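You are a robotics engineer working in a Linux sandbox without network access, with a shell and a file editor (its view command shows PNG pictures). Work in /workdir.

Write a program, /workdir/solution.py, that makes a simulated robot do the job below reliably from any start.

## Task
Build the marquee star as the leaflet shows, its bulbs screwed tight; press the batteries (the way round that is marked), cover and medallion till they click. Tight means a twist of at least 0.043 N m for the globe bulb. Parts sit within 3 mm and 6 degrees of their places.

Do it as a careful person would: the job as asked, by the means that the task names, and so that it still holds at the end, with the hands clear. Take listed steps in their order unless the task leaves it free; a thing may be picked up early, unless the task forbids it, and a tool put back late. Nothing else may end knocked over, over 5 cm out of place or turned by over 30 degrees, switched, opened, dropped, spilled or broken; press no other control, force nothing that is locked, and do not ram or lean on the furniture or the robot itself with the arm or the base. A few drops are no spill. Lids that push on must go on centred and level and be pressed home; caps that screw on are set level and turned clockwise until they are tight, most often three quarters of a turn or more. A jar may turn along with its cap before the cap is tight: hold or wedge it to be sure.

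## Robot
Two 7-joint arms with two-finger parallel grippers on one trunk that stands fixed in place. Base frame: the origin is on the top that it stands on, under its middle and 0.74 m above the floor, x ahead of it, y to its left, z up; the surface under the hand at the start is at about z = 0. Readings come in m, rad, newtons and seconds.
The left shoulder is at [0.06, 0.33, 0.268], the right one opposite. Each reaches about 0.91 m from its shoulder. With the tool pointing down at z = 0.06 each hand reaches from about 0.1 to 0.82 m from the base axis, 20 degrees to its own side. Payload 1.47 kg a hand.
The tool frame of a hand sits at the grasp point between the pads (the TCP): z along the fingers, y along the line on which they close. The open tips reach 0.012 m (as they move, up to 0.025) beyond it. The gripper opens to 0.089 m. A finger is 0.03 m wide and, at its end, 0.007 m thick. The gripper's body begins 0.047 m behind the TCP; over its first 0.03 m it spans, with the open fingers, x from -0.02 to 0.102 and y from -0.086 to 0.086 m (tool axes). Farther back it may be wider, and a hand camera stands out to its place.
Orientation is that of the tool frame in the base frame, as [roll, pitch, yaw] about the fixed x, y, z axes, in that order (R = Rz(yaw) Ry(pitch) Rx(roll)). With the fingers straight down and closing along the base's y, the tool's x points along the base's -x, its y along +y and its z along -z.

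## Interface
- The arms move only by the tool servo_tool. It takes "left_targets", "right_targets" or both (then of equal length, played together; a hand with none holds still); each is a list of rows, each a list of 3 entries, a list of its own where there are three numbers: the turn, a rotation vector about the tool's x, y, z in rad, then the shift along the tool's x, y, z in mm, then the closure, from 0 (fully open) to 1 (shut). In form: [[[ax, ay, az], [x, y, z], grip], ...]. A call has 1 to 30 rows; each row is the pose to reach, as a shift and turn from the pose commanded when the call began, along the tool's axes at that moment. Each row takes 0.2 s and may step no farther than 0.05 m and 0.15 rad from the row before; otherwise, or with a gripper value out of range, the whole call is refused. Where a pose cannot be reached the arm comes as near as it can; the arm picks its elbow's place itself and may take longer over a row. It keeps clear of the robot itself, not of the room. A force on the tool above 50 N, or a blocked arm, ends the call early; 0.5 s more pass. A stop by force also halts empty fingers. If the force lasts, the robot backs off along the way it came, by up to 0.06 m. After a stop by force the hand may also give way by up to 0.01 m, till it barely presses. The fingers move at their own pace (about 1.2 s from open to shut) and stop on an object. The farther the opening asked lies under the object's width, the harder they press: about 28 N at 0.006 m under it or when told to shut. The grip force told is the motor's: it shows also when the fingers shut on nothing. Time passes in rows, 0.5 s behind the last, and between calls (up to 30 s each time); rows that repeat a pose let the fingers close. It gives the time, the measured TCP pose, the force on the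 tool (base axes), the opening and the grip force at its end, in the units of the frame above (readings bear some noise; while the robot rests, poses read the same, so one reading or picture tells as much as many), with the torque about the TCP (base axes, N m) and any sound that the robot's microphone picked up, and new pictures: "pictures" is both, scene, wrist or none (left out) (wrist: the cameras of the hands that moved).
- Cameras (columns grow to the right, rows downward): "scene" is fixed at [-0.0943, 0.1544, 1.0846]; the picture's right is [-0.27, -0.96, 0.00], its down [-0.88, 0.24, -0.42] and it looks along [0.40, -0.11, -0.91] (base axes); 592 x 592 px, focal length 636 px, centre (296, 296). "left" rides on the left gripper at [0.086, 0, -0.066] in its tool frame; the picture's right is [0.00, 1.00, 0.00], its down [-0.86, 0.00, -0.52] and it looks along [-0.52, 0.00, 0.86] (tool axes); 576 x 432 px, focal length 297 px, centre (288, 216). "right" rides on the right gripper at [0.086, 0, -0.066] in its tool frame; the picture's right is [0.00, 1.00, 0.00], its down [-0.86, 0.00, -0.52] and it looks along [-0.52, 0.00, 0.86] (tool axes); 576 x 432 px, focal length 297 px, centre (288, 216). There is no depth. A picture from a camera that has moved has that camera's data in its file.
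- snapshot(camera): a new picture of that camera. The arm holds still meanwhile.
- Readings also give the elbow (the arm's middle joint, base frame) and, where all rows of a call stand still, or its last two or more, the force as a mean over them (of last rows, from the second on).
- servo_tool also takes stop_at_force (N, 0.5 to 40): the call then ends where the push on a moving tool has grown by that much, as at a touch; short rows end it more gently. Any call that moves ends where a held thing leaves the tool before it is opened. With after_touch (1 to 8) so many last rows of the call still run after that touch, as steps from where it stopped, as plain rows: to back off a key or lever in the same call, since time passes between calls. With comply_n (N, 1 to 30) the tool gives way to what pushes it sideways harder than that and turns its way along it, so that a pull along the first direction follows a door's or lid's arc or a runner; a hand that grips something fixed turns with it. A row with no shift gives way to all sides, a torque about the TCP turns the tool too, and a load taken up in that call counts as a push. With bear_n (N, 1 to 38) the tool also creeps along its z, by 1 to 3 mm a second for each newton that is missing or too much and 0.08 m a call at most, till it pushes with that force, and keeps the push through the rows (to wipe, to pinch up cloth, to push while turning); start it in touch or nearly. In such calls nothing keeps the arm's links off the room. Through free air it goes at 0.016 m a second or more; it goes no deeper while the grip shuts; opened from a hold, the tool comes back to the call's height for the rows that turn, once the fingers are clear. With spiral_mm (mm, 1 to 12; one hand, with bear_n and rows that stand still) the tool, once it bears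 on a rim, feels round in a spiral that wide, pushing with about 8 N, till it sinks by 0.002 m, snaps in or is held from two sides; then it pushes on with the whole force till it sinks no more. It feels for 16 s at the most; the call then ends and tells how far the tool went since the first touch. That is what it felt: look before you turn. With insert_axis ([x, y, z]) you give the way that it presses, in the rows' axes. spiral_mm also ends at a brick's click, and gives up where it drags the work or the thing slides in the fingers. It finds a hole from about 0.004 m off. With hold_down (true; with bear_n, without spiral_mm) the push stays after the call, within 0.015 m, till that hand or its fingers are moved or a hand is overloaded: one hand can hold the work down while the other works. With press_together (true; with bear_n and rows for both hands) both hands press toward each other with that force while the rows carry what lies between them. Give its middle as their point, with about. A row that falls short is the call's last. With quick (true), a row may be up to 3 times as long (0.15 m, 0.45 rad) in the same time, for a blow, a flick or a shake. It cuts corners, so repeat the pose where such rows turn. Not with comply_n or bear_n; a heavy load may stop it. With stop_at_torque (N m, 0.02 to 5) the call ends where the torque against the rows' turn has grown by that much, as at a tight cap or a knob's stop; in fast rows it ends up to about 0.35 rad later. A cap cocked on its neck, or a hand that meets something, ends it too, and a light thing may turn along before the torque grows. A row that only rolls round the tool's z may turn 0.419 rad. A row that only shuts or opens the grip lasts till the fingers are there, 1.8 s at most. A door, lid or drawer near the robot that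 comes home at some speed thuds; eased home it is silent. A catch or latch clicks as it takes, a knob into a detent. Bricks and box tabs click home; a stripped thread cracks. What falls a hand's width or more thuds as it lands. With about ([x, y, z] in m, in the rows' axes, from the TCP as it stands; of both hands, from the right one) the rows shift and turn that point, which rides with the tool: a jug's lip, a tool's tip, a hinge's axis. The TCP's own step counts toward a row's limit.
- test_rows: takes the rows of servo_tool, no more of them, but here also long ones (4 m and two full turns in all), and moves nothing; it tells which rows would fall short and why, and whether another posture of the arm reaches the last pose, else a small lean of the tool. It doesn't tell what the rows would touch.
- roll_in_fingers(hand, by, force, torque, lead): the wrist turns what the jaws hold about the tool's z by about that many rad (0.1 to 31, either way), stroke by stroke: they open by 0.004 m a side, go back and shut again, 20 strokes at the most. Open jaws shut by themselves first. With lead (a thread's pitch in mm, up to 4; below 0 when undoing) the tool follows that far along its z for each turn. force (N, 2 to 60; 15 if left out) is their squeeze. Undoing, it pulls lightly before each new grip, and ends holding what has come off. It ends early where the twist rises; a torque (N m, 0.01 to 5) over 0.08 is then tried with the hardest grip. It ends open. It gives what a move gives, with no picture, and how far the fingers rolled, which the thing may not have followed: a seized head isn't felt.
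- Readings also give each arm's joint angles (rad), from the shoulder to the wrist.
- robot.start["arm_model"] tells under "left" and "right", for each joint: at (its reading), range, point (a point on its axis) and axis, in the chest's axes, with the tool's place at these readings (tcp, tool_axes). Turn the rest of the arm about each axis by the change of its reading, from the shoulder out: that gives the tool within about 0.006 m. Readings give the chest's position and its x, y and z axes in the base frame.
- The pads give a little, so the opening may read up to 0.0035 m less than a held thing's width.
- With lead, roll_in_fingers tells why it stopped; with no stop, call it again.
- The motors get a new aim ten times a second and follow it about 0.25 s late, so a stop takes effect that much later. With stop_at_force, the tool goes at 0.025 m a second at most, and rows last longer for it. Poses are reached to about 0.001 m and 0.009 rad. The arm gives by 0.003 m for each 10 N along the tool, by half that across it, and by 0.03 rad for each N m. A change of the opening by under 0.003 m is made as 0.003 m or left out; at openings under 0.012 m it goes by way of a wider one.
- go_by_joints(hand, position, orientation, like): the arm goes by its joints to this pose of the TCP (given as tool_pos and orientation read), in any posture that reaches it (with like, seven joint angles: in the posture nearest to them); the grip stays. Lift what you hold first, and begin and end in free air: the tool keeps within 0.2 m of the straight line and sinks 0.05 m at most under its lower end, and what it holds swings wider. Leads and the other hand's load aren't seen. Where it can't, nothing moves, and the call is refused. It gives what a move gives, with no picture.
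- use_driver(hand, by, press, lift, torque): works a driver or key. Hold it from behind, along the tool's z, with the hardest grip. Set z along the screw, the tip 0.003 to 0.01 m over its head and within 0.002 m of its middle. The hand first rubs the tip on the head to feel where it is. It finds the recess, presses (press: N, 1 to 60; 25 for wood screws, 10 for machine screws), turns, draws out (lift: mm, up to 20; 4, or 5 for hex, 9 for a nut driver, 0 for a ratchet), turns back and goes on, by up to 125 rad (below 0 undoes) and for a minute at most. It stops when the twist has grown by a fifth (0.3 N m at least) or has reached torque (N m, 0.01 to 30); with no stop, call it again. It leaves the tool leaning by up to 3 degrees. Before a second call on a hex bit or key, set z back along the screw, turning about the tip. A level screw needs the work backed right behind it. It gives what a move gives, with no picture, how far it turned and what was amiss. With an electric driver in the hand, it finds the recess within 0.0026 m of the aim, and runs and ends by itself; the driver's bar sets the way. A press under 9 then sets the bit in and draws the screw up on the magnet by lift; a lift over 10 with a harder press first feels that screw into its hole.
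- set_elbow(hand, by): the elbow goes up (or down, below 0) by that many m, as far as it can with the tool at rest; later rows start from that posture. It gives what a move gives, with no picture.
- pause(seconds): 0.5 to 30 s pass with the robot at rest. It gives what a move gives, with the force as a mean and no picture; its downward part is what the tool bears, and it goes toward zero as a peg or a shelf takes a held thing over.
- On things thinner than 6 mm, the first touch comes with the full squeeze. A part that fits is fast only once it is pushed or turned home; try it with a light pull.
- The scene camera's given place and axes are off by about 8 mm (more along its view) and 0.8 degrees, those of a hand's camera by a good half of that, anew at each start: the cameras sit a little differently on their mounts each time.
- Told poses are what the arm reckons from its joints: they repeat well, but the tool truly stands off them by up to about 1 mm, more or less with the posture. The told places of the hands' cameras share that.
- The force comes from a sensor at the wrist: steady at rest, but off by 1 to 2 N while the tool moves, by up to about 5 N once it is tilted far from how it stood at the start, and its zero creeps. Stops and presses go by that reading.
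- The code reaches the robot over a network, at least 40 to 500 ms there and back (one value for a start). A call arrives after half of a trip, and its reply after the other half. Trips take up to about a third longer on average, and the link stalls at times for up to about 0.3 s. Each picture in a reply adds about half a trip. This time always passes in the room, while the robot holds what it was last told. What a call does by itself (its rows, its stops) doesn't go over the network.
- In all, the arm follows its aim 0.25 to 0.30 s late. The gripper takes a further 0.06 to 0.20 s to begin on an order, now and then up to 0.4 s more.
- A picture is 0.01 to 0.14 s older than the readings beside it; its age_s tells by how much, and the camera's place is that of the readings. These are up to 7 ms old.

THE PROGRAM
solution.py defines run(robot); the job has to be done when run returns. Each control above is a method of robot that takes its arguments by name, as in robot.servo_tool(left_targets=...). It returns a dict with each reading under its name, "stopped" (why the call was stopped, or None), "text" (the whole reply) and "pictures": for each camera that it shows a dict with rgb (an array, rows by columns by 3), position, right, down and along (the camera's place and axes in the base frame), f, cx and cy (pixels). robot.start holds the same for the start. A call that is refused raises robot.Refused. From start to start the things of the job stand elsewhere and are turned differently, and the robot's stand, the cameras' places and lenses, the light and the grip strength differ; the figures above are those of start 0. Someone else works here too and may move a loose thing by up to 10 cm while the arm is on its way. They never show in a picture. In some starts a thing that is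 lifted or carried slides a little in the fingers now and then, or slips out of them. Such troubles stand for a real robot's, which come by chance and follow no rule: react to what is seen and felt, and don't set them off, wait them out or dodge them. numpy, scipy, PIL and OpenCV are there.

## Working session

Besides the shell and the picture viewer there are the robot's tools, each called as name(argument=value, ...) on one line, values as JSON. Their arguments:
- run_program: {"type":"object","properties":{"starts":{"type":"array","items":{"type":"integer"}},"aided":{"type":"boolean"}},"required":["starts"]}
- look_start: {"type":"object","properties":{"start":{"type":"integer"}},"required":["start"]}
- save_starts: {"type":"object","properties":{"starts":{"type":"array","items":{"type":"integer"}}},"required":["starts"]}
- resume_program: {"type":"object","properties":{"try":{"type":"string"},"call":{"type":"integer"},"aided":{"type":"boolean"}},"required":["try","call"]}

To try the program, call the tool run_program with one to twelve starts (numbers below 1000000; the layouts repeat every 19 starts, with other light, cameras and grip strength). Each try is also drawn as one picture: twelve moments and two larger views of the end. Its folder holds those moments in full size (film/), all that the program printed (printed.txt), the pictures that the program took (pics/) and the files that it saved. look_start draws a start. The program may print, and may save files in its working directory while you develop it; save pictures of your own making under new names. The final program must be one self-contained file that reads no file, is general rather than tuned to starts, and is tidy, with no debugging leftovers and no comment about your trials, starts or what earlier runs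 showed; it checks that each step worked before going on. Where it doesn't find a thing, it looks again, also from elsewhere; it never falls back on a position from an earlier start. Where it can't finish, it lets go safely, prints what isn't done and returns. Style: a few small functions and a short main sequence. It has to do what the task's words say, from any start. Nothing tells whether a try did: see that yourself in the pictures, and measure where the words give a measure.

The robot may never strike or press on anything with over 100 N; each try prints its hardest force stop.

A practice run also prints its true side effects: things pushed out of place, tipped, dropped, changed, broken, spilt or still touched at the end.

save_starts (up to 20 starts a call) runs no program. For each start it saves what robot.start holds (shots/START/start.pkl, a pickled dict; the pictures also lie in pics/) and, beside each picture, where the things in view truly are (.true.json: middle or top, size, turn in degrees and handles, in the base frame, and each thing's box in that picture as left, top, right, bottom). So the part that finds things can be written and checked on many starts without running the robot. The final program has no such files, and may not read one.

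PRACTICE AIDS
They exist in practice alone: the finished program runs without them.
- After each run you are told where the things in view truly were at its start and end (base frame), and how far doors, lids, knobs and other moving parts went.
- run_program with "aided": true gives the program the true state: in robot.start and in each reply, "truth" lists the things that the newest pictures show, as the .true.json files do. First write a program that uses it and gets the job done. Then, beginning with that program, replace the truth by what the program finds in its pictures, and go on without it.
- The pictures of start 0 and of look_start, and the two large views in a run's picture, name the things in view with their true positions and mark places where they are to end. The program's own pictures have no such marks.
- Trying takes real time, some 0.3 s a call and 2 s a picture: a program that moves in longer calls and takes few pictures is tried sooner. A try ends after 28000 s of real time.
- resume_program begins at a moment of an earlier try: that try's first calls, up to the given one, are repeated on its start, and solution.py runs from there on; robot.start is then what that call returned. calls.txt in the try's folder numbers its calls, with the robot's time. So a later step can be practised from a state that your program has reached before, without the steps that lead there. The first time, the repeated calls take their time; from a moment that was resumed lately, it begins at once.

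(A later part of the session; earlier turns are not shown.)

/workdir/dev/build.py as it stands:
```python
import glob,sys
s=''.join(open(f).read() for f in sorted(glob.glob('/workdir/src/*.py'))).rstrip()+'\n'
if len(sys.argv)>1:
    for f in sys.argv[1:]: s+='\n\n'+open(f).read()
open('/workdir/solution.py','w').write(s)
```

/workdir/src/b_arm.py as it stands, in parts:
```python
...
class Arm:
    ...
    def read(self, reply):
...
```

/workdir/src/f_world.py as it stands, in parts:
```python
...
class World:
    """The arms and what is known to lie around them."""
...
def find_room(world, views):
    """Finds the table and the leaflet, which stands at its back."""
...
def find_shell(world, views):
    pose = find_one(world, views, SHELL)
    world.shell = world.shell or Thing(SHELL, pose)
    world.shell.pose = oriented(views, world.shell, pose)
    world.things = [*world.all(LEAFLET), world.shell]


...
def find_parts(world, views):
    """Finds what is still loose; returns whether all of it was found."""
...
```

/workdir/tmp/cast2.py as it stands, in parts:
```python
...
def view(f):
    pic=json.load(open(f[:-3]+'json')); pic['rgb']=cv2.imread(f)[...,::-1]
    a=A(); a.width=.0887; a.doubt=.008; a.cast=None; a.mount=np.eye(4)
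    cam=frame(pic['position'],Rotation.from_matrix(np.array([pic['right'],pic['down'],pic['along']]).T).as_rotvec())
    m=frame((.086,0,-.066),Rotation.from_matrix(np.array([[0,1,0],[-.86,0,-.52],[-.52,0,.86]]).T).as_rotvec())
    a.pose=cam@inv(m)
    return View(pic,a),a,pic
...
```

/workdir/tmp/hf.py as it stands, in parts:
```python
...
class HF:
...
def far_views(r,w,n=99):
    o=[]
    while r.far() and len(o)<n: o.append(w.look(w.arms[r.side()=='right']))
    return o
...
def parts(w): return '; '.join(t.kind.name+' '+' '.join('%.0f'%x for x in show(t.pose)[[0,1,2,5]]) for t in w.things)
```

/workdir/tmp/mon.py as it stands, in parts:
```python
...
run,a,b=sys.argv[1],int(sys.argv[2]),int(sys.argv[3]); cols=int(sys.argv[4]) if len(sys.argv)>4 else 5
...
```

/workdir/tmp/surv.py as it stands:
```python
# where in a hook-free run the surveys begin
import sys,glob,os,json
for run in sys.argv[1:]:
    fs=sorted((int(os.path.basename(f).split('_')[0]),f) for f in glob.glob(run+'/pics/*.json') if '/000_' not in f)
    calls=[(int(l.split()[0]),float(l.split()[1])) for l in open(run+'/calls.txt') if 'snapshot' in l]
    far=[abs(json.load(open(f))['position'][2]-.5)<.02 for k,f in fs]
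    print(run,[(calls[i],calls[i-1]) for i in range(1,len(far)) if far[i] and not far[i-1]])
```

```bash
cd /workdir && export OMP_NUM_THREADS=1 OPENBLAS_NUM_THREADS=1 && cat > tmp/c147.py <<'E'
exec(open('/workdir/tmp/hf.py').read())
r=HF('runs/038_start147'); w=World(r); r.world=w
views=far_views(r,w,8); find_room(w,views); find_shell(w,views); print(find_parts(w,views)); print(parts(w))
print([a.cast for a in w.arms])
E
python tmp/c147.py; python tmp/surv.py runs/038_start148 runs/038_start151; cat runs/038_start148/printed.txt; cat tmp/mon.py; grep -v "servo_tool$\|snapshot$\|test_rows$\|go_by_joints$" runs/038_start148/calls.txt | head
```

```text
True
leaflet 547 156 0 4; shell 347 207 0 2; face 393 522 0 23; holder 374 -87 0 92; battery rest 253 -6 0 80; battery 232 -5 11 -100; battery 277 -13 11 80; cover 60 112 0 173; medallion 227 -266 0 0; bulb 449 -5 24 134; bulb 518 -146 22 173; bulb 175 142 19 28; bulb 333 -264 25 -41; bulb 50 -89 25 175
[array([1.3, 1. , 0.9], dtype=float32), array([1., 1., 1.], dtype=float32)]
runs/038_start148 [((215, 491.2), (199, 414.8)), ((352, 755.2), (342, 734.5))]
runs/038_start151 [((539, 1038.7), (521, 943.8))]
Setback: the left arm can't get there
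Setback: the left hand did not get there: stopped in row 3 (left hand): the held thing left the tool; the commanded pose is now the measured one
Not done: nothing
# montage of hook-free pictures: mon.py RUN from to [cols]
import sys,glob,os,cv2,numpy as np
run,a,b=sys.argv[1],int(sys.argv[2]),int(sys.argv[3]); cols=int(sys.argv[4]) if len(sys.argv)>4 else 5
fs=sorted((int(os.path.basename(f).split('_')[0]),f) for f in glob.glob(run+'/pics/*.png') if '/000_' not in f)
calls=[(int(l.split()[0]),float(l.split()[1])) for l in open(run+'/calls.txt') if 'snapshot' in l]
W=1600//cols; H=W*3//4; ims=[]
for (c,t),(k,f) in zip(calls,fs):
    if a<=c<=b:
        im=cv2.resize(cv2.imread(f),(W,H),interpolation=cv2.INTER_AREA); cv2.putText(im,'%d %s %.0fs'%(c,f.split('_')[-1][0],t),(4,18),0,.6,(0,255,255),2); ims.append(im)
while len(ims)%cols: ims.append(np.zeros((H,W,3),np.uint8))
cv2.imwrite('/workdir/tmp/mon.jpg',np.vstack([np.hstack(ims[i:i+cols]) for i in range(0,len(ims),cols)])); print(len(ims))
```

```bash
cd /workdir && sed -n '196,216p;330,353p' runs/038_start148/calls.txt | tr '\n' ';'; python tmp/mon.py runs/038_start148 165 365 7
```

```text
196 410.4 s test_rows;197 411.6 s servo_tool;198 414.5 s servo_tool;199 414.8 s snapshot;200 417.3 s servo_tool;201 418.9 s servo_tool;202 420.4 s servo_tool;203 452.5 s servo_tool;204 456.3 s servo_tool;205 472.5 s go_by_joints;206 476.8 s go_by_joints;207 478.5 s go_by_joints;208 478.8 s test_rows;209 481.9 s servo_tool;210 484.4 s servo_tool;211 486.2 s servo_tool;212 487.6 s servo_tool;213 490.6 s go_by_joints;214 490.9 s test_rows;215 491.2 s snapshot;216 493.7 s go_by_joints;330 713.5 s servo_tool;331 716.3 s go_by_joints;332 719.0 s go_by_joints;333 721.6 s go_by_joints;334 724.9 s go_by_joints;335 727.9 s go_by_joints;336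 728.3 s test_rows;337 728.6 s snapshot;338 730.2 s go_by_joints;339 730.5 s test_rows;340 731.5 s servo_tool;341 734.2 s servo_tool;342 734.5 s snapshot;343 736.3 s servo_tool;344 738.0 s servo_tool;345 739.4 s servo_tool;346 741.5 s servo_tool;347 742.9 s servo_tool;348 747.4 s servo_tool;349 749.6 s servo_tool;350 754.6 s go_by_joints;351 754.9 s test_rows;352 755.2 s snapshot;353 756.9 s go_by_joints;42
```

View /workdir/tmp/mon.jpg

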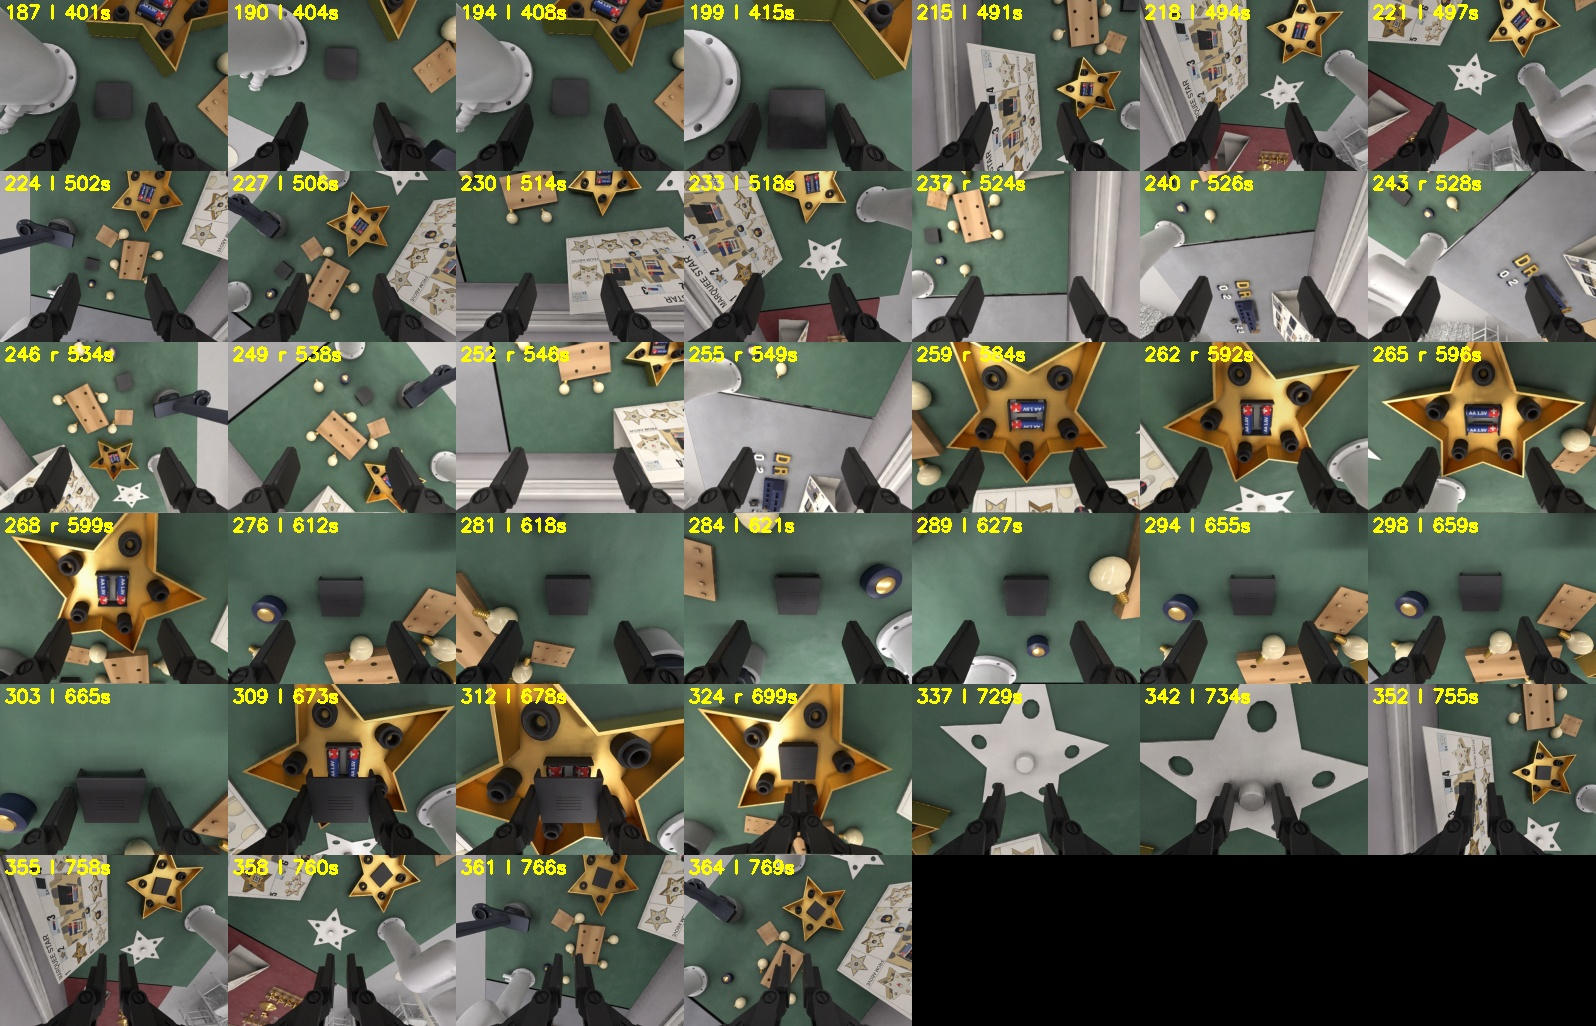

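```bash
cd /workdir && export OMP_NUM_THREADS=1 OPENBLAS_NUM_THREADS=1 && cat > tmp/cast5.py <<'E'
exec(open('/workdir/tmp/cast2.py').read().split("if __name__")[0])
import os
fs={(int(f.split('/')[1]),f.split('_')[-1][:-4]):f for f in glob.glob('shots/*/pics/000_[lr]*.png')}
new=set(k for k in fs if k[0]>=1000)
for f in glob.glob('runs/*/pics/000_[lr]*.png'):
    k=(int(f.split('/')[1].split('start')[1]),f.split('_')[-1][:-4])
    if k in seen and k not in fs: fs[k]=f
rows=[]
for k,f in fs.items():
    v,a,pic=view(f); im=pic['rgb'].astype(np.float32)+4
    b=cv2.blur(im/a.cast,(5,5)); green=(b[...,1]>1.12*b[...,0])&(b[...,1]>1.05*b[...,2])&(b[...,1]>33)
    t=np.median(b[green],0) if green.any() else np.ones(3); g=im[...,1]
    inner=cv2.erode(green.astype(np.uint8),np.ones((9,9),np.uint8))>0
    noise=np.median(abs(g-cv2.blur(g,(5,5)))[inner])/t[1] if inner.any() else 0
    noise=np.sqrt(np.mean(np.minimum((g-cv2.blur(g,(5,5)))[inner]**2,100)))/t[1] if inner.any() else 0
    s1=np.hypot(*np.gradient(cv2.GaussianBlur(g,(0,0),.5))); s2=np.hypot(*np.gradient(cv2.GaussianBlur(g,(0,0),2)))
    top=s2>np.quantile(s2,.99)
    rows.append((k[0],k[1],a.cast[0],a.cast[2],t[1],noise*100,np.quantile(s1,.997)/np.quantile(s2,.997),pic['f'],green.mean(),t[1]/t[0],t[1]/t[2]))
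print(len(rows))
for key,n in zip(range(2,11),'castR castB light noise sharp f share GR GB'.split()):
    rows.sort(key=lambda r:r[key]); print(n,'med %.2f |'%rows[len(rows)//2][key],' '.join('%d%s %.2f'%(r[0],r[1][0],r[key]) for r in rows[:4]),'...',' '.join('%d%s %.2f'%(r[0],r[1][0],r[key]) for r in rows[-4:]))
E
python tmp/cast5.py
```

```text
319
castR med 1.02 | 74r 0.84 1012l 0.94 100l 0.94 1009r 0.94 ... 62l 1.12 136r 1.12 127l 1.16 147l 1.31
castB med 0.98 | 147l 0.84 1010l 0.89 1015l 0.90 144l 0.91 ... 120l 1.04 110r 1.05 112r 1.09 74r 1.12
light med 93.40 | 20l 66.92 14l 68.96 100l 69.16 118l 70.24 ... 68r 127.08 1019r 128.20 15r 132.20 133r 133.24
noise med 1.30 | 1023r 0.56 1019r 0.57 98l 0.60 56r 0.61 ... 146l 3.11 0l 3.29 12l 3.30 1002l 3.34
sharp med 2.49 | 99r 1.73 59r 1.74 119r 1.76 1005r 1.77 ... 20l 3.39 36l 3.42 1005l 3.46 103r 3.47
f med 297.00 | 99r 297.00 59r 297.00 119r 297.00 1005r 297.00 ... 20l 297.00 36l 297.00 1005l 297.00 103r 297.00
share med 0.40 | 99r 0.19 145r 0.26 1011r 0.28 137r 0.29 ... 72r 0.52 110r 0.53 117l 0.54 1010l 0.57
GR med 1.31 | 117r 1.27 3r 1.27 79r 1.28 74r 1.28 ... 0l 1.34 74l 1.35 127l 1.35 147l 1.35
GB med 1.14 | 147l 1.09 1010l 1.10 51l 1.10 3r 1.11 ... 99r 1.17 1r 1.17 112r 1.17 96r 1.18
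```

```bash
cd /workdir && python dev/build.py && diff solution.py tmp/final_f.py; awk 'length>130' solution.py | wc -l; cp solution.py tmp/final_g.py; rm -rf tmp/src_g; cp -r src tmp/src_g
```

```text
251c251
<         self.mount, self.doubt, self.cast = np.eye(4), 0.008, None
---
>         self.mount, self.doubt = np.eye(4), 0.008
628,635c628
< def colour_cast(image, fingers):
<     """A camera's colour cast, told by its picture of the grey fingers: the darkest part of their mask."""
<     pixels = cv2.blur(image, (5, 5))[fingers]
<     grey = pixels[pixels.sum(1) <= np.quantile(pixels.sum(1), 0.2)].mean(0)
<     return grey / grey[1]
< 
< 
< def balanced(image):
---
> def balanced(rgb):
636a630
>     image = rgb.astype(np.float32) + 4
669,670c663,665
<         image = picture["rgb"].astype(np.float32) + 4
<         self.open = np.zeros(image.shape[:2], np.uint8)
---
>         self.image = balanced(picture["rgb"])
>         self.colours = colours(self.image)
>         self.open = np.zeros(self.image.shape[:2], np.uint8)
675,678d669
<         if arm.cast is None:
<             arm.cast = colour_cast(image, self.open == 0)
<         self.image = balanced(image / arm.cast)
<         self.colours = colours(self.image)
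0
```

run_program(starts=[147,74,155,156,157,158,159,160,161,162,163,164])

```text
start 147: the program ran to its end; ended at 1169 s after 791 calls; force stops 0; side effects: none; picture: runs/041_start147/film.png
truly, at the start (base frame, m): star shell middle [0.357, 0.206, 0.021], turned -88.0 degrees; star face middle [0.393, 0.531, 0.01], turned 5.0 degrees; battery middle [0.231, -0.005, 0.011], turned -100.0 degrees; battery middle [0.276, -0.013, 0.011], turned 80.0 degrees; battery cover middle [0.06, 0.111, 0.008], turned 173.0 degrees; globe bulb middle [0.529, -0.147, 0.016], turned -28.0 degrees; globe bulb middle [0.055, -0.089, 0.016], turned -11.0 degrees; globe bulb middle [0.166, 0.136, 0.016], turned 173.0 degrees; globe bulb middle [0.444, 0.002, 0.022], turned -22.0 degrees; globe bulb middle [0.327, -0.26, 0.016], turned 134.0 degrees; medallion middle [0.228, -0.27, 0.013], turned 44.0 degrees; bulb holder middle [0.375, -0.086, 0.01], turned -88.0 degrees; leaflet middle [0.643, 0.161, 0.133], turned -86.0 degrees; battery rest middle [0.253, -0.009, 0.004], turned -100.0 degrees
truly, at the end (base frame, m): star shell middle [0.36, 0.206, 0.021], turned -96.0 degrees; star face middle [0.359, 0.206, 0.038], turned -96.0 degrees; globe bulb middle [0.362, 0.137, 0.051], turned -20.0 degrees; globe bulb middle [0.419, 0.2, 0.051], turned 70.0 degrees; globe bulb middle [0.285, 0.172, 0.051], turned -150.0 degrees; globe bulb middle [0.376, 0.273, 0.051], turned -42.0 degrees; globe bulb middle [0.293, 0.256, 0.051], turned -5.0 degrees; medallion middle [0.347, 0.208, 0.044], turned 88.0 degrees; battery rest middle [0.254, -0.009, 0.004], turned -100.0 degrees; leaflet middle [0.643, 0.161, 0.133], turned -86.0 degrees;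 bulb holder middle [0.375, -0.086, 0.01], turned -88.0 degrees
Not done: nothing

start 74: the program ran to its end; ended at 1057 s after 736 calls; force stops 0; side effects: none; picture: runs/041_start74/film.png
truly, at the start (base frame, m): star shell middle [0.373, 0.17, 0.021], turned -90.0 degrees; star face middle [0.357, 0.475, 0.01], turned 1.0 degrees; battery middle [0.209, -0.018, 0.011], turned -106.0 degrees; battery middle [0.254, -0.031, 0.011], turned 74.0 degrees; battery cover middle [0.262, -0.145, 0.008], turned -14.0 degrees; globe bulb middle [0.194, 0.128, 0.016], turned -113.0 degrees; globe bulb middle [0.097, -0.056, 0.016], turned 149.0 degrees; globe bulb middle [0.358, -0.242, 0.016], turned -6.0 degrees; globe bulb middle [0.081, -0.179, 0.016], turned -135.0 degrees; globe bulb middle [0.545, -0.08, 0.016], turned 14.0 degrees; medallion middle [0.348, -0.336, 0.013], turned 118.0 degrees; leaflet middle [0.623, 0.173, 0.133], turned -91.0 degrees; bulb holder middle [0.382, -0.105, 0.01], turned -90.0 degrees; battery rest middle [0.232, -0.025, 0.004], turned -106.0 degrees
truly, at the end (base frame, m): star shell middle [0.376, 0.172, 0.021], turned -95.0 degrees; star face middle [0.353, 0.167, 0.038], turned 121.0 degrees; globe bulb middle [0.391, 0.24, 0.051], turned 83.0 degrees; globe bulb middle [0.309, 0.221, 0.051], turned 123.0 degrees; globe bulb middle [0.435, 0.167, 0.051], turned 45.0 degrees; globe bulb middle [0.379, 0.103, 0.051], turned -73.0 degrees; globe bulb middle [0.301, 0.137, 0.051], turned -75.0 degrees; medallion middle [0.363, 0.173, 0.044], turned -159.0 degrees; leaflet middle [0.623, 0.173, 0.133], turned -91.0 degrees; battery rest middle [0.232, -0.025, 0.004], turned -106.0 degrees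; bulb holder middle [0.381, -0.105, 0.01], turned -90.0 degrees
Not done: nothing

start 155: the program ran to its end; ended at 1254 s after 814 calls; force stops 0; side effects: none; picture: runs/041_start155/film.png
truly, at the start (base frame, m): star shell middle [0.521, 0.087, 0.021], turned -77.0 degrees; star face middle [0.826, -0.015, 0.01], turned 0.0 degrees; battery middle [0.271, 0.076, 0.011], turned 177.0 degrees; battery middle [0.268, 0.03, 0.011], turned -3.0 degrees; battery cover middle [0.148, 0.173, 0.008], turned -80.0 degrees; globe bulb middle [0.031, 0.118, 0.016], turned -120.0 degrees; globe bulb middle [0.324, 0.187, 0.016], turned -87.0 degrees; globe bulb middle [0.192, 0.001, 0.022], turned 94.0 degrees; globe bulb middle [0.441, -0.111, 0.016], turned 178.0 degrees; globe bulb middle [0.279, -0.214, 0.016], turned -74.0 degrees; medallion middle [0.188, -0.239, 0.013], turned 67.0 degrees; leaflet middle [0.581, -0.303, 0.133], turned -176.0 degrees; bulb holder middle [0.182, -0.074, 0.01], turned 176.0 degrees; battery rest middle [0.27, 0.053, 0.004], turned 177.0 degrees
truly, at the end (base frame, m): star shell middle [0.518, 0.078, 0.021], turned -84.0 degrees; star face middle [0.495, 0.083, 0.038], turned 60.0 degrees; globe bulb middle [0.535, 0.011, 0.051], turned 175.0 degrees; globe bulb middle [0.443, 0.113, 0.051], turned -79.0 degrees; globe bulb middle [0.577, 0.085, 0.051], turned -110.0 degrees; globe bulb middle [0.452, 0.029, 0.051], turned 101.0 degrees; globe bulb middle [0.52, 0.147, 0.051], turned -158.0 degrees; medallion middle [0.506, 0.077, 0.044], turned -158.0 degrees; battery rest middle [0.27, 0.053, 0.004], turned 177.0 degrees; leaflet middle [0.581, -0.303, 0.133], turned -176.0 degrees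; bulb holder middle [0.181, -0.074, 0.01], turned 176.0 degrees
Not done: nothing

start 156: the program ran to its end; ended at 1668 s after 1027 calls; force stops 0; side effects: none; picture: runs/041_start156/film.png
truly, at the start (base frame, m): star shell middle [0.197, 0.135, 0.021], turned 177.0 degrees; star face middle [0.314, 0.448, 0.01], turned -72.0 degrees; battery middle [0.146, -0.045, 0.011], turned -100.0 degrees; battery middle [0.191, -0.053, 0.011], turned 80.0 degrees; battery cover middle [0.144, -0.162, 0.008], turned -57.0 degrees; globe bulb middle [0.375, 0.048, 0.016], turned 115.0 degrees; globe bulb middle [0.495, -0.27, 0.016], turned -87.0 degrees; globe bulb middle [0.166, -0.283, 0.016], turned 150.0 degrees; globe bulb middle [0.245, -0.076, 0.016], turned 140.0 degrees; globe bulb middle [0.406, -0.338, 0.016], turned 146.0 degrees; medallion middle [0.019, -0.185, 0.013], turned 90.0 degrees; leaflet middle [0.589, 0.048, 0.133], turned -94.0 degrees; d-shaped letter middle [0.325, -0.797, 0.008], turned -93.0 degrees; zero-shaped numeral middle [0.199, -0.807, 0.008], turned -85.0 degrees; r-shaped letter middle [0.325, -0.887, 0.008], turned -86.0 degrees; bulb holder middle [0.332, -0.155, 0.01], turned -90.0 degrees
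truly, at the end (base frame, m): star shell middle [0.194, 0.14, 0.021], turned 164.0 degrees; star face middle [0.186, 0.153, 0.038], turned 92.0 degrees; globe bulb middle [0.258, 0.113, 0.051], turned 35.0 degrees; globe bulb middle [0.254, 0.197, 0.051], turned -18.0 degrees; globe bulb middle [0.178, 0.084, 0.051], turned -7.0 degrees; globe bulb middle [0.126, 0.15, 0.051], turned 23.0 degrees; globe bulb middle [0.173, 0.22, 0.051], turned -72.0 degrees; medallion middle [0.198, 0.153, 0.044], turned 54.0 degrees; battery rest middle [0.17, -0.049, 0.004], turned -100.0 degrees; bulb holder middle [0.332, -0.156, 0.01], turned -90.0 degrees; leaflet middle [0.589, 0.048, 0.133], turned -94.0 degrees
Setback: the left arm was stopped: stopped (left hand): the held thing left the tool; the commanded pose is now the measured one
Not done: nothing

start 157: the program ran to its end; ended at 1281 s after 832 calls; force stops 0; side effects: none; picture: runs/041_start157/film.png
truly, at the start (base frame, m): star shell middle [0.307, 0.228, 0.021], turned -105.0 degrees; star face middle [0.26, 0.598, 0.01], turned -114.0 degrees; battery middle [0.176, -0.024, 0.011], turned -57.0 degrees; battery middle [0.214, 0.001, 0.011], turned 123.0 degrees; battery cover middle [0.058, 0.195, 0.008], turned -103.0 degrees; globe bulb middle [0.337, -0.308, 0.016], turned 17.0 degrees; globe bulb middle [0.431, -0.124, 0.016], turned -134.0 degrees; globe bulb middle [0.456, -0.205, 0.016], turned 63.0 degrees; globe bulb middle [0.192, -0.236, 0.016], turned -85.0 degrees; globe bulb middle [0.108, -0.124, 0.016], turned -158.0 degrees; medallion middle [0.087, -0.009, 0.013], turned -12.0 degrees; bulb holder middle [0.332, -0.055, 0.01], turned -90.0 degrees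; battery rest middle [0.195, -0.011, 0.004], turned -57.0 degrees; leaflet middle [0.582, 0.245, 0.133], turned -87.0 degrees
truly, at the end (base frame, m): star shell middle [0.309, 0.223, 0.021], turned -110.0 degrees; star face middle [0.305, 0.237, 0.038], turned -38.0 degrees; globe bulb middle [0.256, 0.288, 0.051], turned -55.0 degrees; globe bulb middle [0.341, 0.285, 0.051], turned -40.0 degrees; globe bulb middle [0.227, 0.208, 0.051], turned -21.0 degrees; globe bulb middle [0.294, 0.156, 0.051], turned -40.0 degrees; globe bulb middle [0.364, 0.203, 0.051], turned 71.0 degrees; medallion middle [0.297, 0.228, 0.044], turned -69.0 degrees; leaflet middle [0.582, 0.245, 0.133], turned -87.0 degrees; battery rest middle [0.195, -0.011, 0.004], turned -57.0 degrees; bulb holder middle [0.332, -0.056, 0.01], turned -90.0 degrees
Not done: nothing

start 158: the program ran to its end; ended at 1140 s after 769 calls; force stops 0; side effects: none; picture: runs/041_start158/film.png
truly, at the start (base frame, m): star shell middle [0.348, 0.161, 0.021], turned -90.0 degrees; star face middle [0.291, 0.487, 0.01], turned -176.0 degrees; battery middle [0.163, -0.042, 0.011], turned -95.0 degrees; battery middle [0.209, -0.046, 0.011], turned 85.0 degrees; battery cover middle [0.155, 0.156, 0.008], turned -123.0 degrees; globe bulb middle [0.352, -0.273, 0.017], turned -172.0 degrees; globe bulb middle [0.145, 0.046, 0.016], turned -64.0 degrees; globe bulb middle [0.491, -0.168, 0.016], turned -179.0 degrees; globe bulb middle [0.497, 0.022, 0.017], turned -99.0 degrees; globe bulb middle [0.139, -0.154, 0.016], turned 176.0 degrees; medallion middle [0.531, -0.099, 0.013], turned -16.0 degrees; bulb holder middle [0.382, -0.105, 0.01], turned -90.0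 degrees; leaflet middle [0.636, 0.267, 0.133], turned -92.0 degrees; battery rest middle [0.186, -0.044, 0.004], turned -95.0 degrees
truly, at the end (base frame, m): star shell middle [0.348, 0.163, 0.021], turned -93.0 degrees; star face middle [0.327, 0.171, 0.038], turned 51.0 degrees; globe bulb middle [0.279, 0.208, 0.051], turned 61.0 degrees; globe bulb middle [0.361, 0.231, 0.051], turned -101.0 degrees; globe bulb middle [0.275, 0.124, 0.051], turned 177.0 degrees; globe bulb middle [0.407, 0.16, 0.051], turned -134.0 degrees; globe bulb middle [0.355, 0.094, 0.051], turned -14.0 degrees; medallion middle [0.336, 0.164, 0.044], turned -91.0 degrees; battery rest middle [0.186, -0.044, 0.004], turned -95.0 degrees; bulb holder middle [0.382, -0.105, 0.01], turned -90.0 degrees; leaflet middle [0.636, 0.267, 0.133], turned -92.0 degrees
Not done: nothing

start 159: the program ran to its end; ended at 1489 s after 805 calls; force stops 0; side effects: none; picture: runs/041_start159/film.png
truly, at the start (base frame, m): star shell middle [0.358, 0.241, 0.021], turned -87.0 degrees; star face middle [0.236, 0.533, 0.01], turned 1.0 degrees; battery middle [0.242, 0.055, 0.011], turned -95.0 degrees; battery middle [0.288, 0.051, 0.011], turned 85.0 degrees; battery cover middle [0.098, 0.056, 0.008], turned -24.0 degrees; globe bulb middle [0.137, 0.185, 0.016], turned -90.0 degrees; globe bulb middle [0.242, -0.073, 0.016], turned -10.0 degrees; globe bulb middle [0.293, -0.228, 0.016], turned -54.0 degrees; globe bulb middle [0.537, -0.046, 0.016], turned -11.0 degrees; globe bulb middle [0.098, -0.074, 0.016], turned 73.0 degrees; medallion middle [0.382, -0.272, 0.013], turned -123.0 degrees; bulb holder middle [0.382, -0.055, 0.01], turned -90.0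 degrees; leaflet middle [0.63, 0.23, 0.133], turned -85.0 degrees; battery rest middle [0.265, 0.053, 0.004], turned -95.0 degrees
truly, at the end (base frame, m): star shell middle [0.359, 0.247, 0.021], turned -90.0 degrees; star face middle [0.35, 0.258, 0.038], turned -18.0 degrees; globe bulb middle [0.288, 0.289, 0.051], turned -129.0 degrees; globe bulb middle [0.418, 0.246, 0.051], turned 141.0 degrees; globe bulb middle [0.288, 0.204, 0.051], turned -96.0 degrees; globe bulb middle [0.369, 0.178, 0.051], turned -99.0 degrees; globe bulb middle [0.369, 0.315, 0.051], turned -110.0 degrees; medallion middle [0.347, 0.247, 0.044], turned -159.0 degrees; battery rest middle [0.266, 0.052, 0.004], turned -95.0 degrees; leaflet middle [0.63, 0.23, 0.133], turned -85.0 degrees; bulb holder middle [0.382, -0.055, 0.01], turned -90.0 degrees
Not done: nothing

start 160: the program ran to its end; ended at 1378 s after 811 calls; force stops 0; side effects: none; picture: runs/041_start160/film.png
truly, at the start (base frame, m): star shell middle [0.353, 0.176, 0.021], turned -89.0 degrees; star face middle [0.314, 0.512, 0.01], turned -4.0 degrees; battery middle [0.169, -0.04, 0.011], turned -125.0 degrees; battery middle [0.207, -0.066, 0.011], turned 55.0 degrees; battery cover middle [0.124, -0.181, 0.008], turned -92.0 degrees; globe bulb middle [0.17, -0.274, 0.016], turned 173.0 degrees; globe bulb middle [0.563, -0.082, 0.016], turned 118.0 degrees; globe bulb middle [0.445, 0.003, 0.017], turned 77.0 degrees; globe bulb middle [0.45, -0.136, 0.016], turned -92.0 degrees; globe bulb middle [0.315, -0.301, 0.016], turned -45.0 degrees; medallion middle [0.107, 0.16, 0.013], turned -151.0 degrees; bulb holder middle [0.369, -0.103, 0.01], turned -93.0 degrees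; leaflet middle [0.641, 0.181, 0.133], turned -85.0 degrees; battery rest middle [0.188, -0.053, 0.004], turned -125.0 degrees
truly, at the end (base frame, m): star shell middle [0.354, 0.178, 0.021], turned -92.0 degrees; star face middle [0.353, 0.179, 0.038], turned -92.0 degrees; globe bulb middle [0.281, 0.139, 0.051], turned -42.0 degrees; globe bulb middle [0.361, 0.11, 0.051], turned 134.0 degrees; globe bulb middle [0.366, 0.246, 0.051], turned -9.0 degrees; globe bulb middle [0.413, 0.176, 0.051], turned 150.0 degrees; globe bulb middle [0.284, 0.223, 0.051], turned -117.0 degrees; medallion middle [0.341, 0.18, 0.044], turned 61.0 degrees; leaflet middle [0.641, 0.181, 0.133], turned -85.0 degrees; battery rest middle [0.188, -0.053, 0.004], turned -125.0 degrees; bulb holder middle [0.369, -0.104, 0.01], turned -93.0 degrees
Not done: nothing

start 161: the program ran to its end; ended at 1187 s after 788 calls; force stops 0; side effects: none; picture: runs/041_start161/film.png
truly, at the start (base frame, m): star shell middle [0.34, 0.068, 0.021], turned -86.0 degrees; star face middle [0.333, 0.393, 0.01], turned -84.0 degrees; battery middle [0.23, -0.173, 0.011], turned -98.0 degrees; battery middle [0.276, -0.18, 0.011], turned 82.0 degrees; battery cover middle [0.515, -0.226, 0.008], turned -106.0 degrees; globe bulb middle [0.352, -0.139, 0.036], turned -90.0 degrees; globe bulb middle [0.303, -0.275, 0.022], turned -162.0 degrees; globe bulb middle [0.032, -0.137, 0.016], turned 168.0 degrees; globe bulb middle [0.103, 0.007, 0.016], turned 113.0 degrees; globe bulb middle [0.452, -0.109, 0.016], turned 70.0 degrees; medallion middle [0.456, -0.356, 0.013], turned -37.0 degrees; leaflet middle [0.63, 0.055, 0.133], turned -89.0 degrees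; bulb holder middle [0.382, -0.205, 0.01], turned -90.0 degrees; battery rest middle [0.253, -0.177, 0.004], turned -98.0 degrees
truly, at the end (base frame, m): star shell middle [0.343, 0.065, 0.021], turned -94.0 degrees; star face middle [0.333, 0.055, 0.038], turned -166.0 degrees; globe bulb middle [0.269, 0.028, 0.051], turned -154.0 degrees; globe bulb middle [0.357, 0.132, 0.051], turned 26.0 degrees; globe bulb middle [0.348, -0.004, 0.051], turned 166.0 degrees; globe bulb middle [0.275, 0.112, 0.051], turned 79.0 degrees; globe bulb middle [0.402, 0.061, 0.051], turned 91.0 degrees; medallion middle [0.33, 0.066, 0.044], turned -148.0 degrees; battery rest middle [0.254, -0.177, 0.004], turned -98.0 degrees; leaflet middle [0.63, 0.055, 0.133], turned -89.0 degrees; bulb holder middle [0.382, -0.205, 0.01], turned -90.0 degrees
Not done: nothing

start 162: the program ran to its end; ended at 1467 s after 788 calls; force stops 0; side effects: none; picture: runs/041_start162/film.png
truly, at the start (base frame, m): star shell middle [0.314, 0.177, 0.021], turned -90.0 degrees; star face middle [0.388, 0.489, 0.01], turned 97.0 degrees; battery middle [0.218, -0.045, 0.011], turned -92.0 degrees; battery middle [0.264, -0.047, 0.011], turned 88.0 degrees; battery cover middle [0.247, -0.24, 0.008], turned 117.0 degrees; globe bulb middle [0.305, -0.022, 0.023], turned 95.0 degrees; globe bulb middle [0.091, -0.098, 0.016], turned -108.0 degrees; globe bulb middle [0.11, 0.046, 0.016], turned -167.0 degrees; globe bulb middle [0.502, -0.17, 0.016], turned -63.0 degrees; globe bulb middle [0.373, -0.219, 0.016], turned -171.0 degrees; medallion middle [0.236, -0.127, 0.013], turned -173.0 degrees; bulb holder middle [0.382, -0.105, 0.01], turned -90.0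 degrees; battery rest middle [0.241, -0.046, 0.004], turned -92.0 degrees; leaflet middle [0.634, 0.233, 0.133], turned -88.0 degrees
truly, at the end (base frame, m): star shell middle [0.309, 0.179, 0.021], turned -97.0 degrees; star face middle [0.298, 0.169, 0.038], turned -169.0 degrees; globe bulb middle [0.244, 0.23, 0.051], turned 64.0 degrees; globe bulb middle [0.367, 0.172, 0.051], turned 85.0 degrees; globe bulb middle [0.309, 0.11, 0.051], turned 13.0 degrees; globe bulb middle [0.233, 0.146, 0.051], turned -77.0 degrees; globe bulb middle [0.327, 0.246, 0.051], turned -162.0 degrees; medallion middle [0.296, 0.181, 0.044], turned -53.0 degrees; bulb holder middle [0.382, -0.105, 0.01], turned -90.0 degrees; leaflet middle [0.634, 0.233, 0.133], turned -88.0 degrees
Not done: nothing

start 163: the program ran to its end; ended at 1573 s after 849 calls; force stops 0; side effects: none; picture: runs/041_start163/film.png
truly, at the start (base frame, m): star shell middle [0.314, 0.229, 0.021], turned -86.0 degrees; star face middle [0.216, 0.535, 0.01], turned 96.0 degrees; battery middle [0.116, 0.022, 0.011], turned -108.0 degrees; battery middle [0.16, 0.008, 0.011], turned 72.0 degrees; battery cover middle [0.052, -0.123, 0.008], turned 60.0 degrees; globe bulb middle [0.119, 0.111, 0.016], turned 1.0 degrees; globe bulb middle [0.44, 0.012, 0.016], turned -87.0 degrees; globe bulb middle [0.225, -0.125, 0.016], turned -85.0 degrees; globe bulb middle [0.33, -0.257, 0.016], turned 178.0 degrees; globe bulb middle [0.144, -0.209, 0.016], turned 26.0 degrees; medallion middle [0.23, -0.175, 0.013], turned -1.0 degrees; leaflet middle [0.591, 0.252, 0.133], turned -93.0 degrees; bulb holder middle [0.332, -0.055, 0.01], turned -90.0 degrees; battery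 rest middle [0.138, 0.015, 0.004], turned -108.0 degrees
truly, at the end (base frame, m): star shell middle [0.317, 0.228, 0.021], turned -93.0 degrees; star face middle [0.316, 0.229, 0.038], turned -93.0 degrees; globe bulb middle [0.329, 0.296, 0.051], turned 47.0 degrees; globe bulb middle [0.376, 0.225, 0.051], turned 96.0 degrees; globe bulb middle [0.243, 0.19, 0.051], turned 105.0 degrees; globe bulb middle [0.322, 0.16, 0.051], turned 56.0 degrees; globe bulb middle [0.248, 0.274, 0.051], turned -161.0 degrees; medallion middle [0.304, 0.229, 0.044], turned 122.0 degrees; leaflet middle [0.591, 0.252, 0.133], turned -93.0 degrees; battery rest middle [0.136, 0.016, 0.004], turned -107.0 degrees; bulb holder middle [0.333, -0.056, 0.01], turned -90.0 degrees
Not done: nothing

start 164: the program ran to its end; ended at 1479 s after 829 calls; force stops 0; side effects: none; picture: runs/041_start164/film.png
truly, at the start (base frame, m): star shell middle [0.345, 0.151, 0.021], turned -88.0 degrees; star face middle [0.298, 0.502, 0.01], turned 84.0 degrees; battery middle [0.098, 0.036, 0.011], turned -74.0 degrees; battery middle [0.142, 0.048, 0.011], turned 106.0 degrees; battery cover middle [0.457, -0.294, 0.008], turned -81.0 degrees; globe bulb middle [0.115, 0.204, 0.016], turned -157.0 degrees; globe bulb middle [0.234, -0.16, 0.016], turned -110.0 degrees; globe bulb middle [0.132, -0.137, 0.016], turned -95.0 degrees; medallion middle [0.101, -0.204, 0.013], turned 5.0 degrees; leaflet middle [0.598, 0.142, 0.133], turned -92.0 degrees; bulb holder middle [0.382, -0.105, 0.01], turned -90.0 degrees; d-shaped letter middle [0.376, -0.747, 0.008], turned -93.0 degrees; battery rest middle [0.12, 0.042, 0.004], turned -74.0 degrees
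truly, at the end (base frame, m): star shell middle [0.348, 0.155, 0.021], turned -93.0 degrees; star face middle [0.326, 0.148, 0.038], turned 123.0 degrees; globe bulb middle [0.407, 0.151, 0.051], turned 99.0 degrees; globe bulb middle [0.28, 0.201, 0.051], turned -142.0 degrees; globe bulb middle [0.361, 0.222, 0.051], turned 62.0 degrees; globe bulb middle [0.275, 0.117, 0.051], turned -133.0 degrees; globe bulb middle [0.353, 0.086, 0.051], turned 25.0 degrees; medallion middle [0.336, 0.155, 0.044], turned -89.0 degrees; leaflet middle [0.598, 0.142, 0.133], turned -92.0 degrees; battery rest middle [0.12, 0.042, 0.004], turned -75.0 degrees; bulb holder middle [0.381, -0.105, 0.01], turned -90.0 degrees
Not done: nothing
```

```bash
cd /workdir && python tmp/surv.py runs/041_start156 && python - <<'E'
import cv2,numpy as np,glob,os
ims=[]
for s in [147,74,*range(155,165)]:
    fs=sorted((int(os.path.basename(f).split('_')[0]),f) for f in glob.glob(f'runs/041_start{s}/pics/*.png'))
    im=cv2.resize(cv2.imread(fs[-1][1]),(400,300),interpolation=cv2.INTER_AREA); cv2.putText(im,str(s),(4,22),0,.7,(0,255,255),2); ims.append(im)
cv2.imwrite('tmp/m.png',np.vstack([np.hstack(ims[i:i+4]) for i in (0,4,8)]))
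E
cat runs/041_*/printed.txt | sort | uniq -c
```

```text
runs/041_start156 [((861, 1401.3), (850, 1383.0))]
     12 Not done: nothing
      1 Setback: the left arm was stopped: stopped (left hand): the held thing left the tool; the commanded pose is now the measured one
```

View /workdir/tmp/m.png

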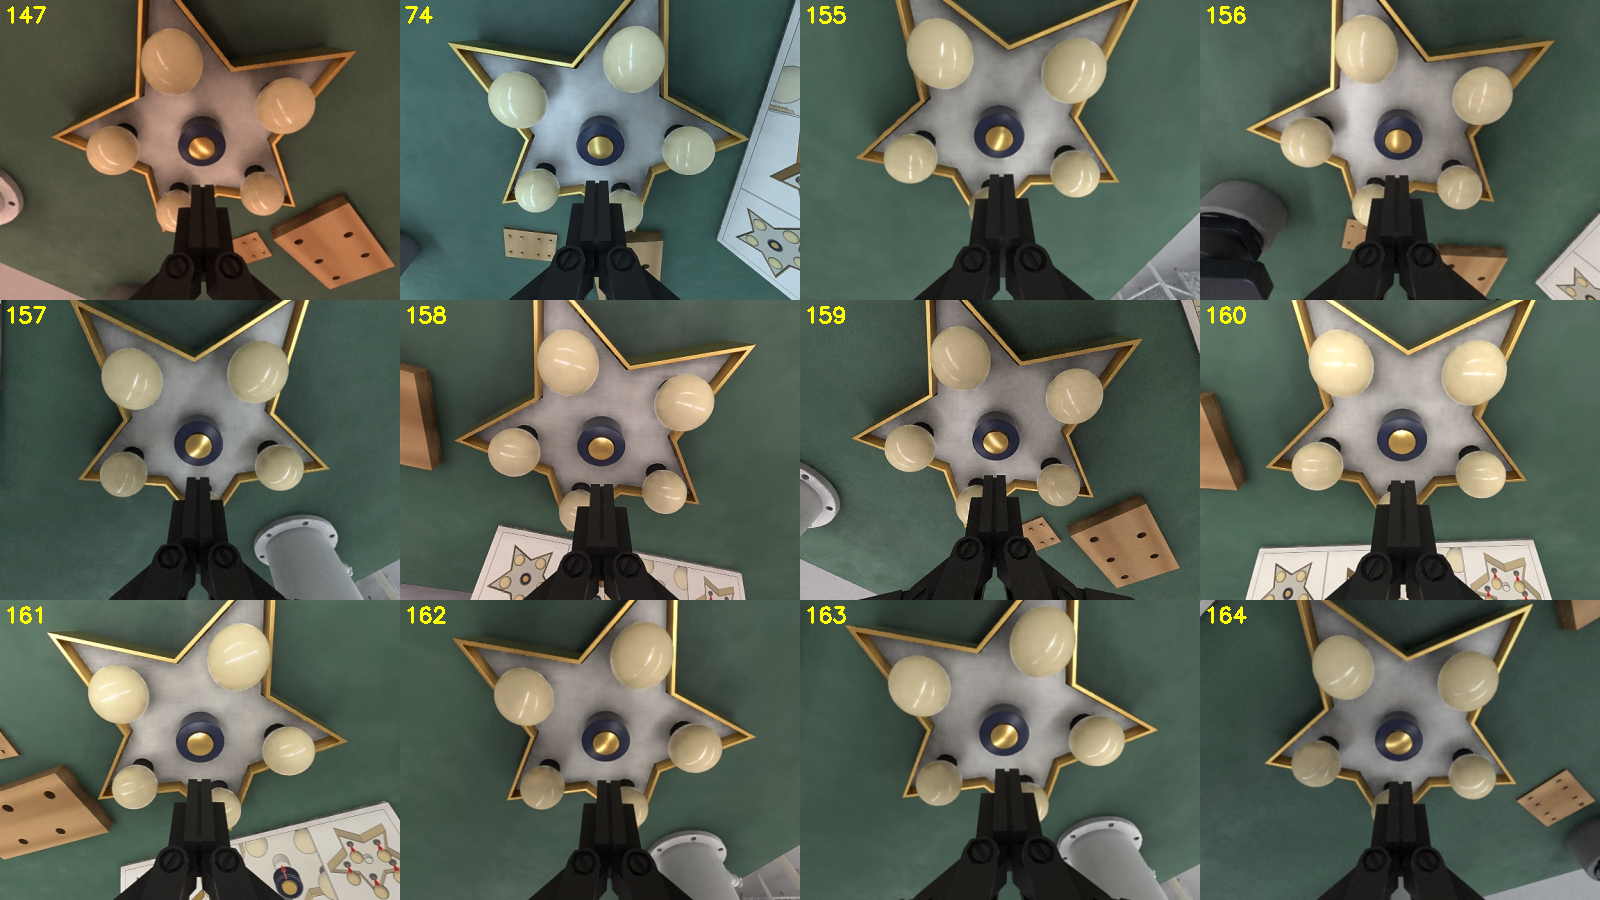

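View /workdir/runs/041_start156/film.png

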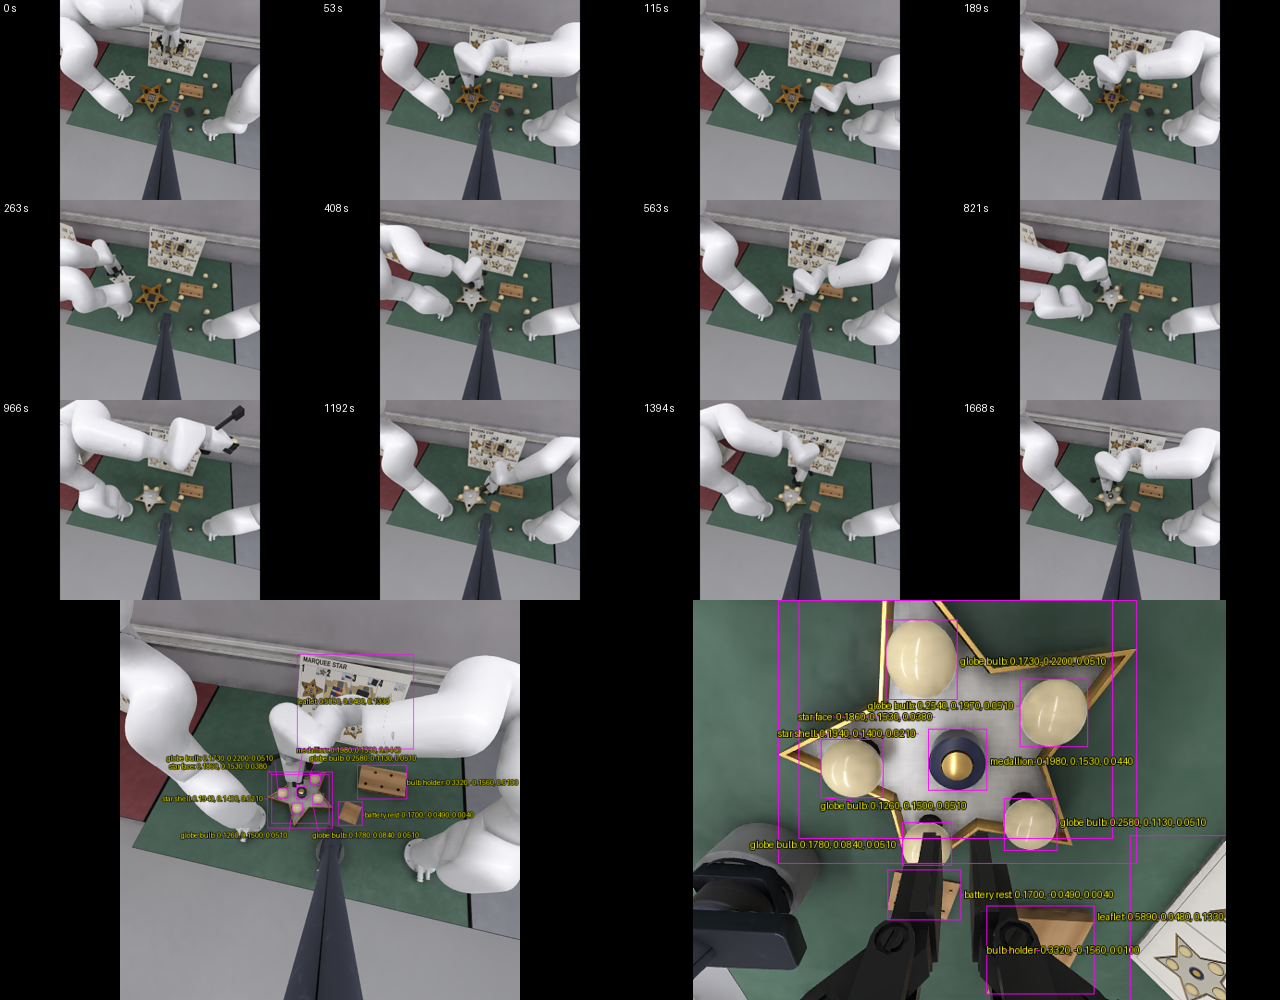

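```bash
cd /workdir && sed -n '846,862p' runs/041_start156/calls.txt | tr '\n' ';'; python tmp/mon.py runs/041_start156 835 935 6; cmp solution.py tmp/final_g.py && cmp solution.py runs/041_start156/solution.py && echo "solution.py is the tested one"; grep -n "open(\|pickle\|truth\|imwrite\|import " solution.py; grep -n "print(" solution.py; grep -n -i "#.*\(start [0-9]\|trial\|run [0-9]\|debug\|todo\)" solution.py
```

```text
846 1378.8 s go_by_joints;847 1379.0 s test_rows;848 1380.1 s servo_tool;849 1382.8 s servo_tool;850 1383.0 s snapshot;851 1385.3 s servo_tool;852 1386.8 s servo_tool;853 1388.2 s servo_tool;854 1392.0 s go_by_joints;855 1393.6 s go_by_joints;856 1395.5 s servo_tool;857 1396.8 s servo_tool;858 1398.4 s servo_tool;859 1400.9 s go_by_joints;860 1401.1 s test_rows;861 1401.3 s snapshot;862 1402.9 s go_by_joints;30
solution.py is the tested one
5:from contextlib import suppress
6:from dataclasses import dataclass, field, replace
7:from itertools import islice, product
9:import cv2
10:import numpy as np
11:from numpy.linalg import inv, norm
12:from scipy import ndimage
13:from scipy.spatial import ConvexHull, KDTree
14:from scipy.spatial.distance import cdist
15:from scipy.spatial.transform import Rotation
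1892:            print("Setback:", trouble)
1897:    print("Not done:", ", ".join(kind.name for kind in still_to_do(world)) or "nothing")
```

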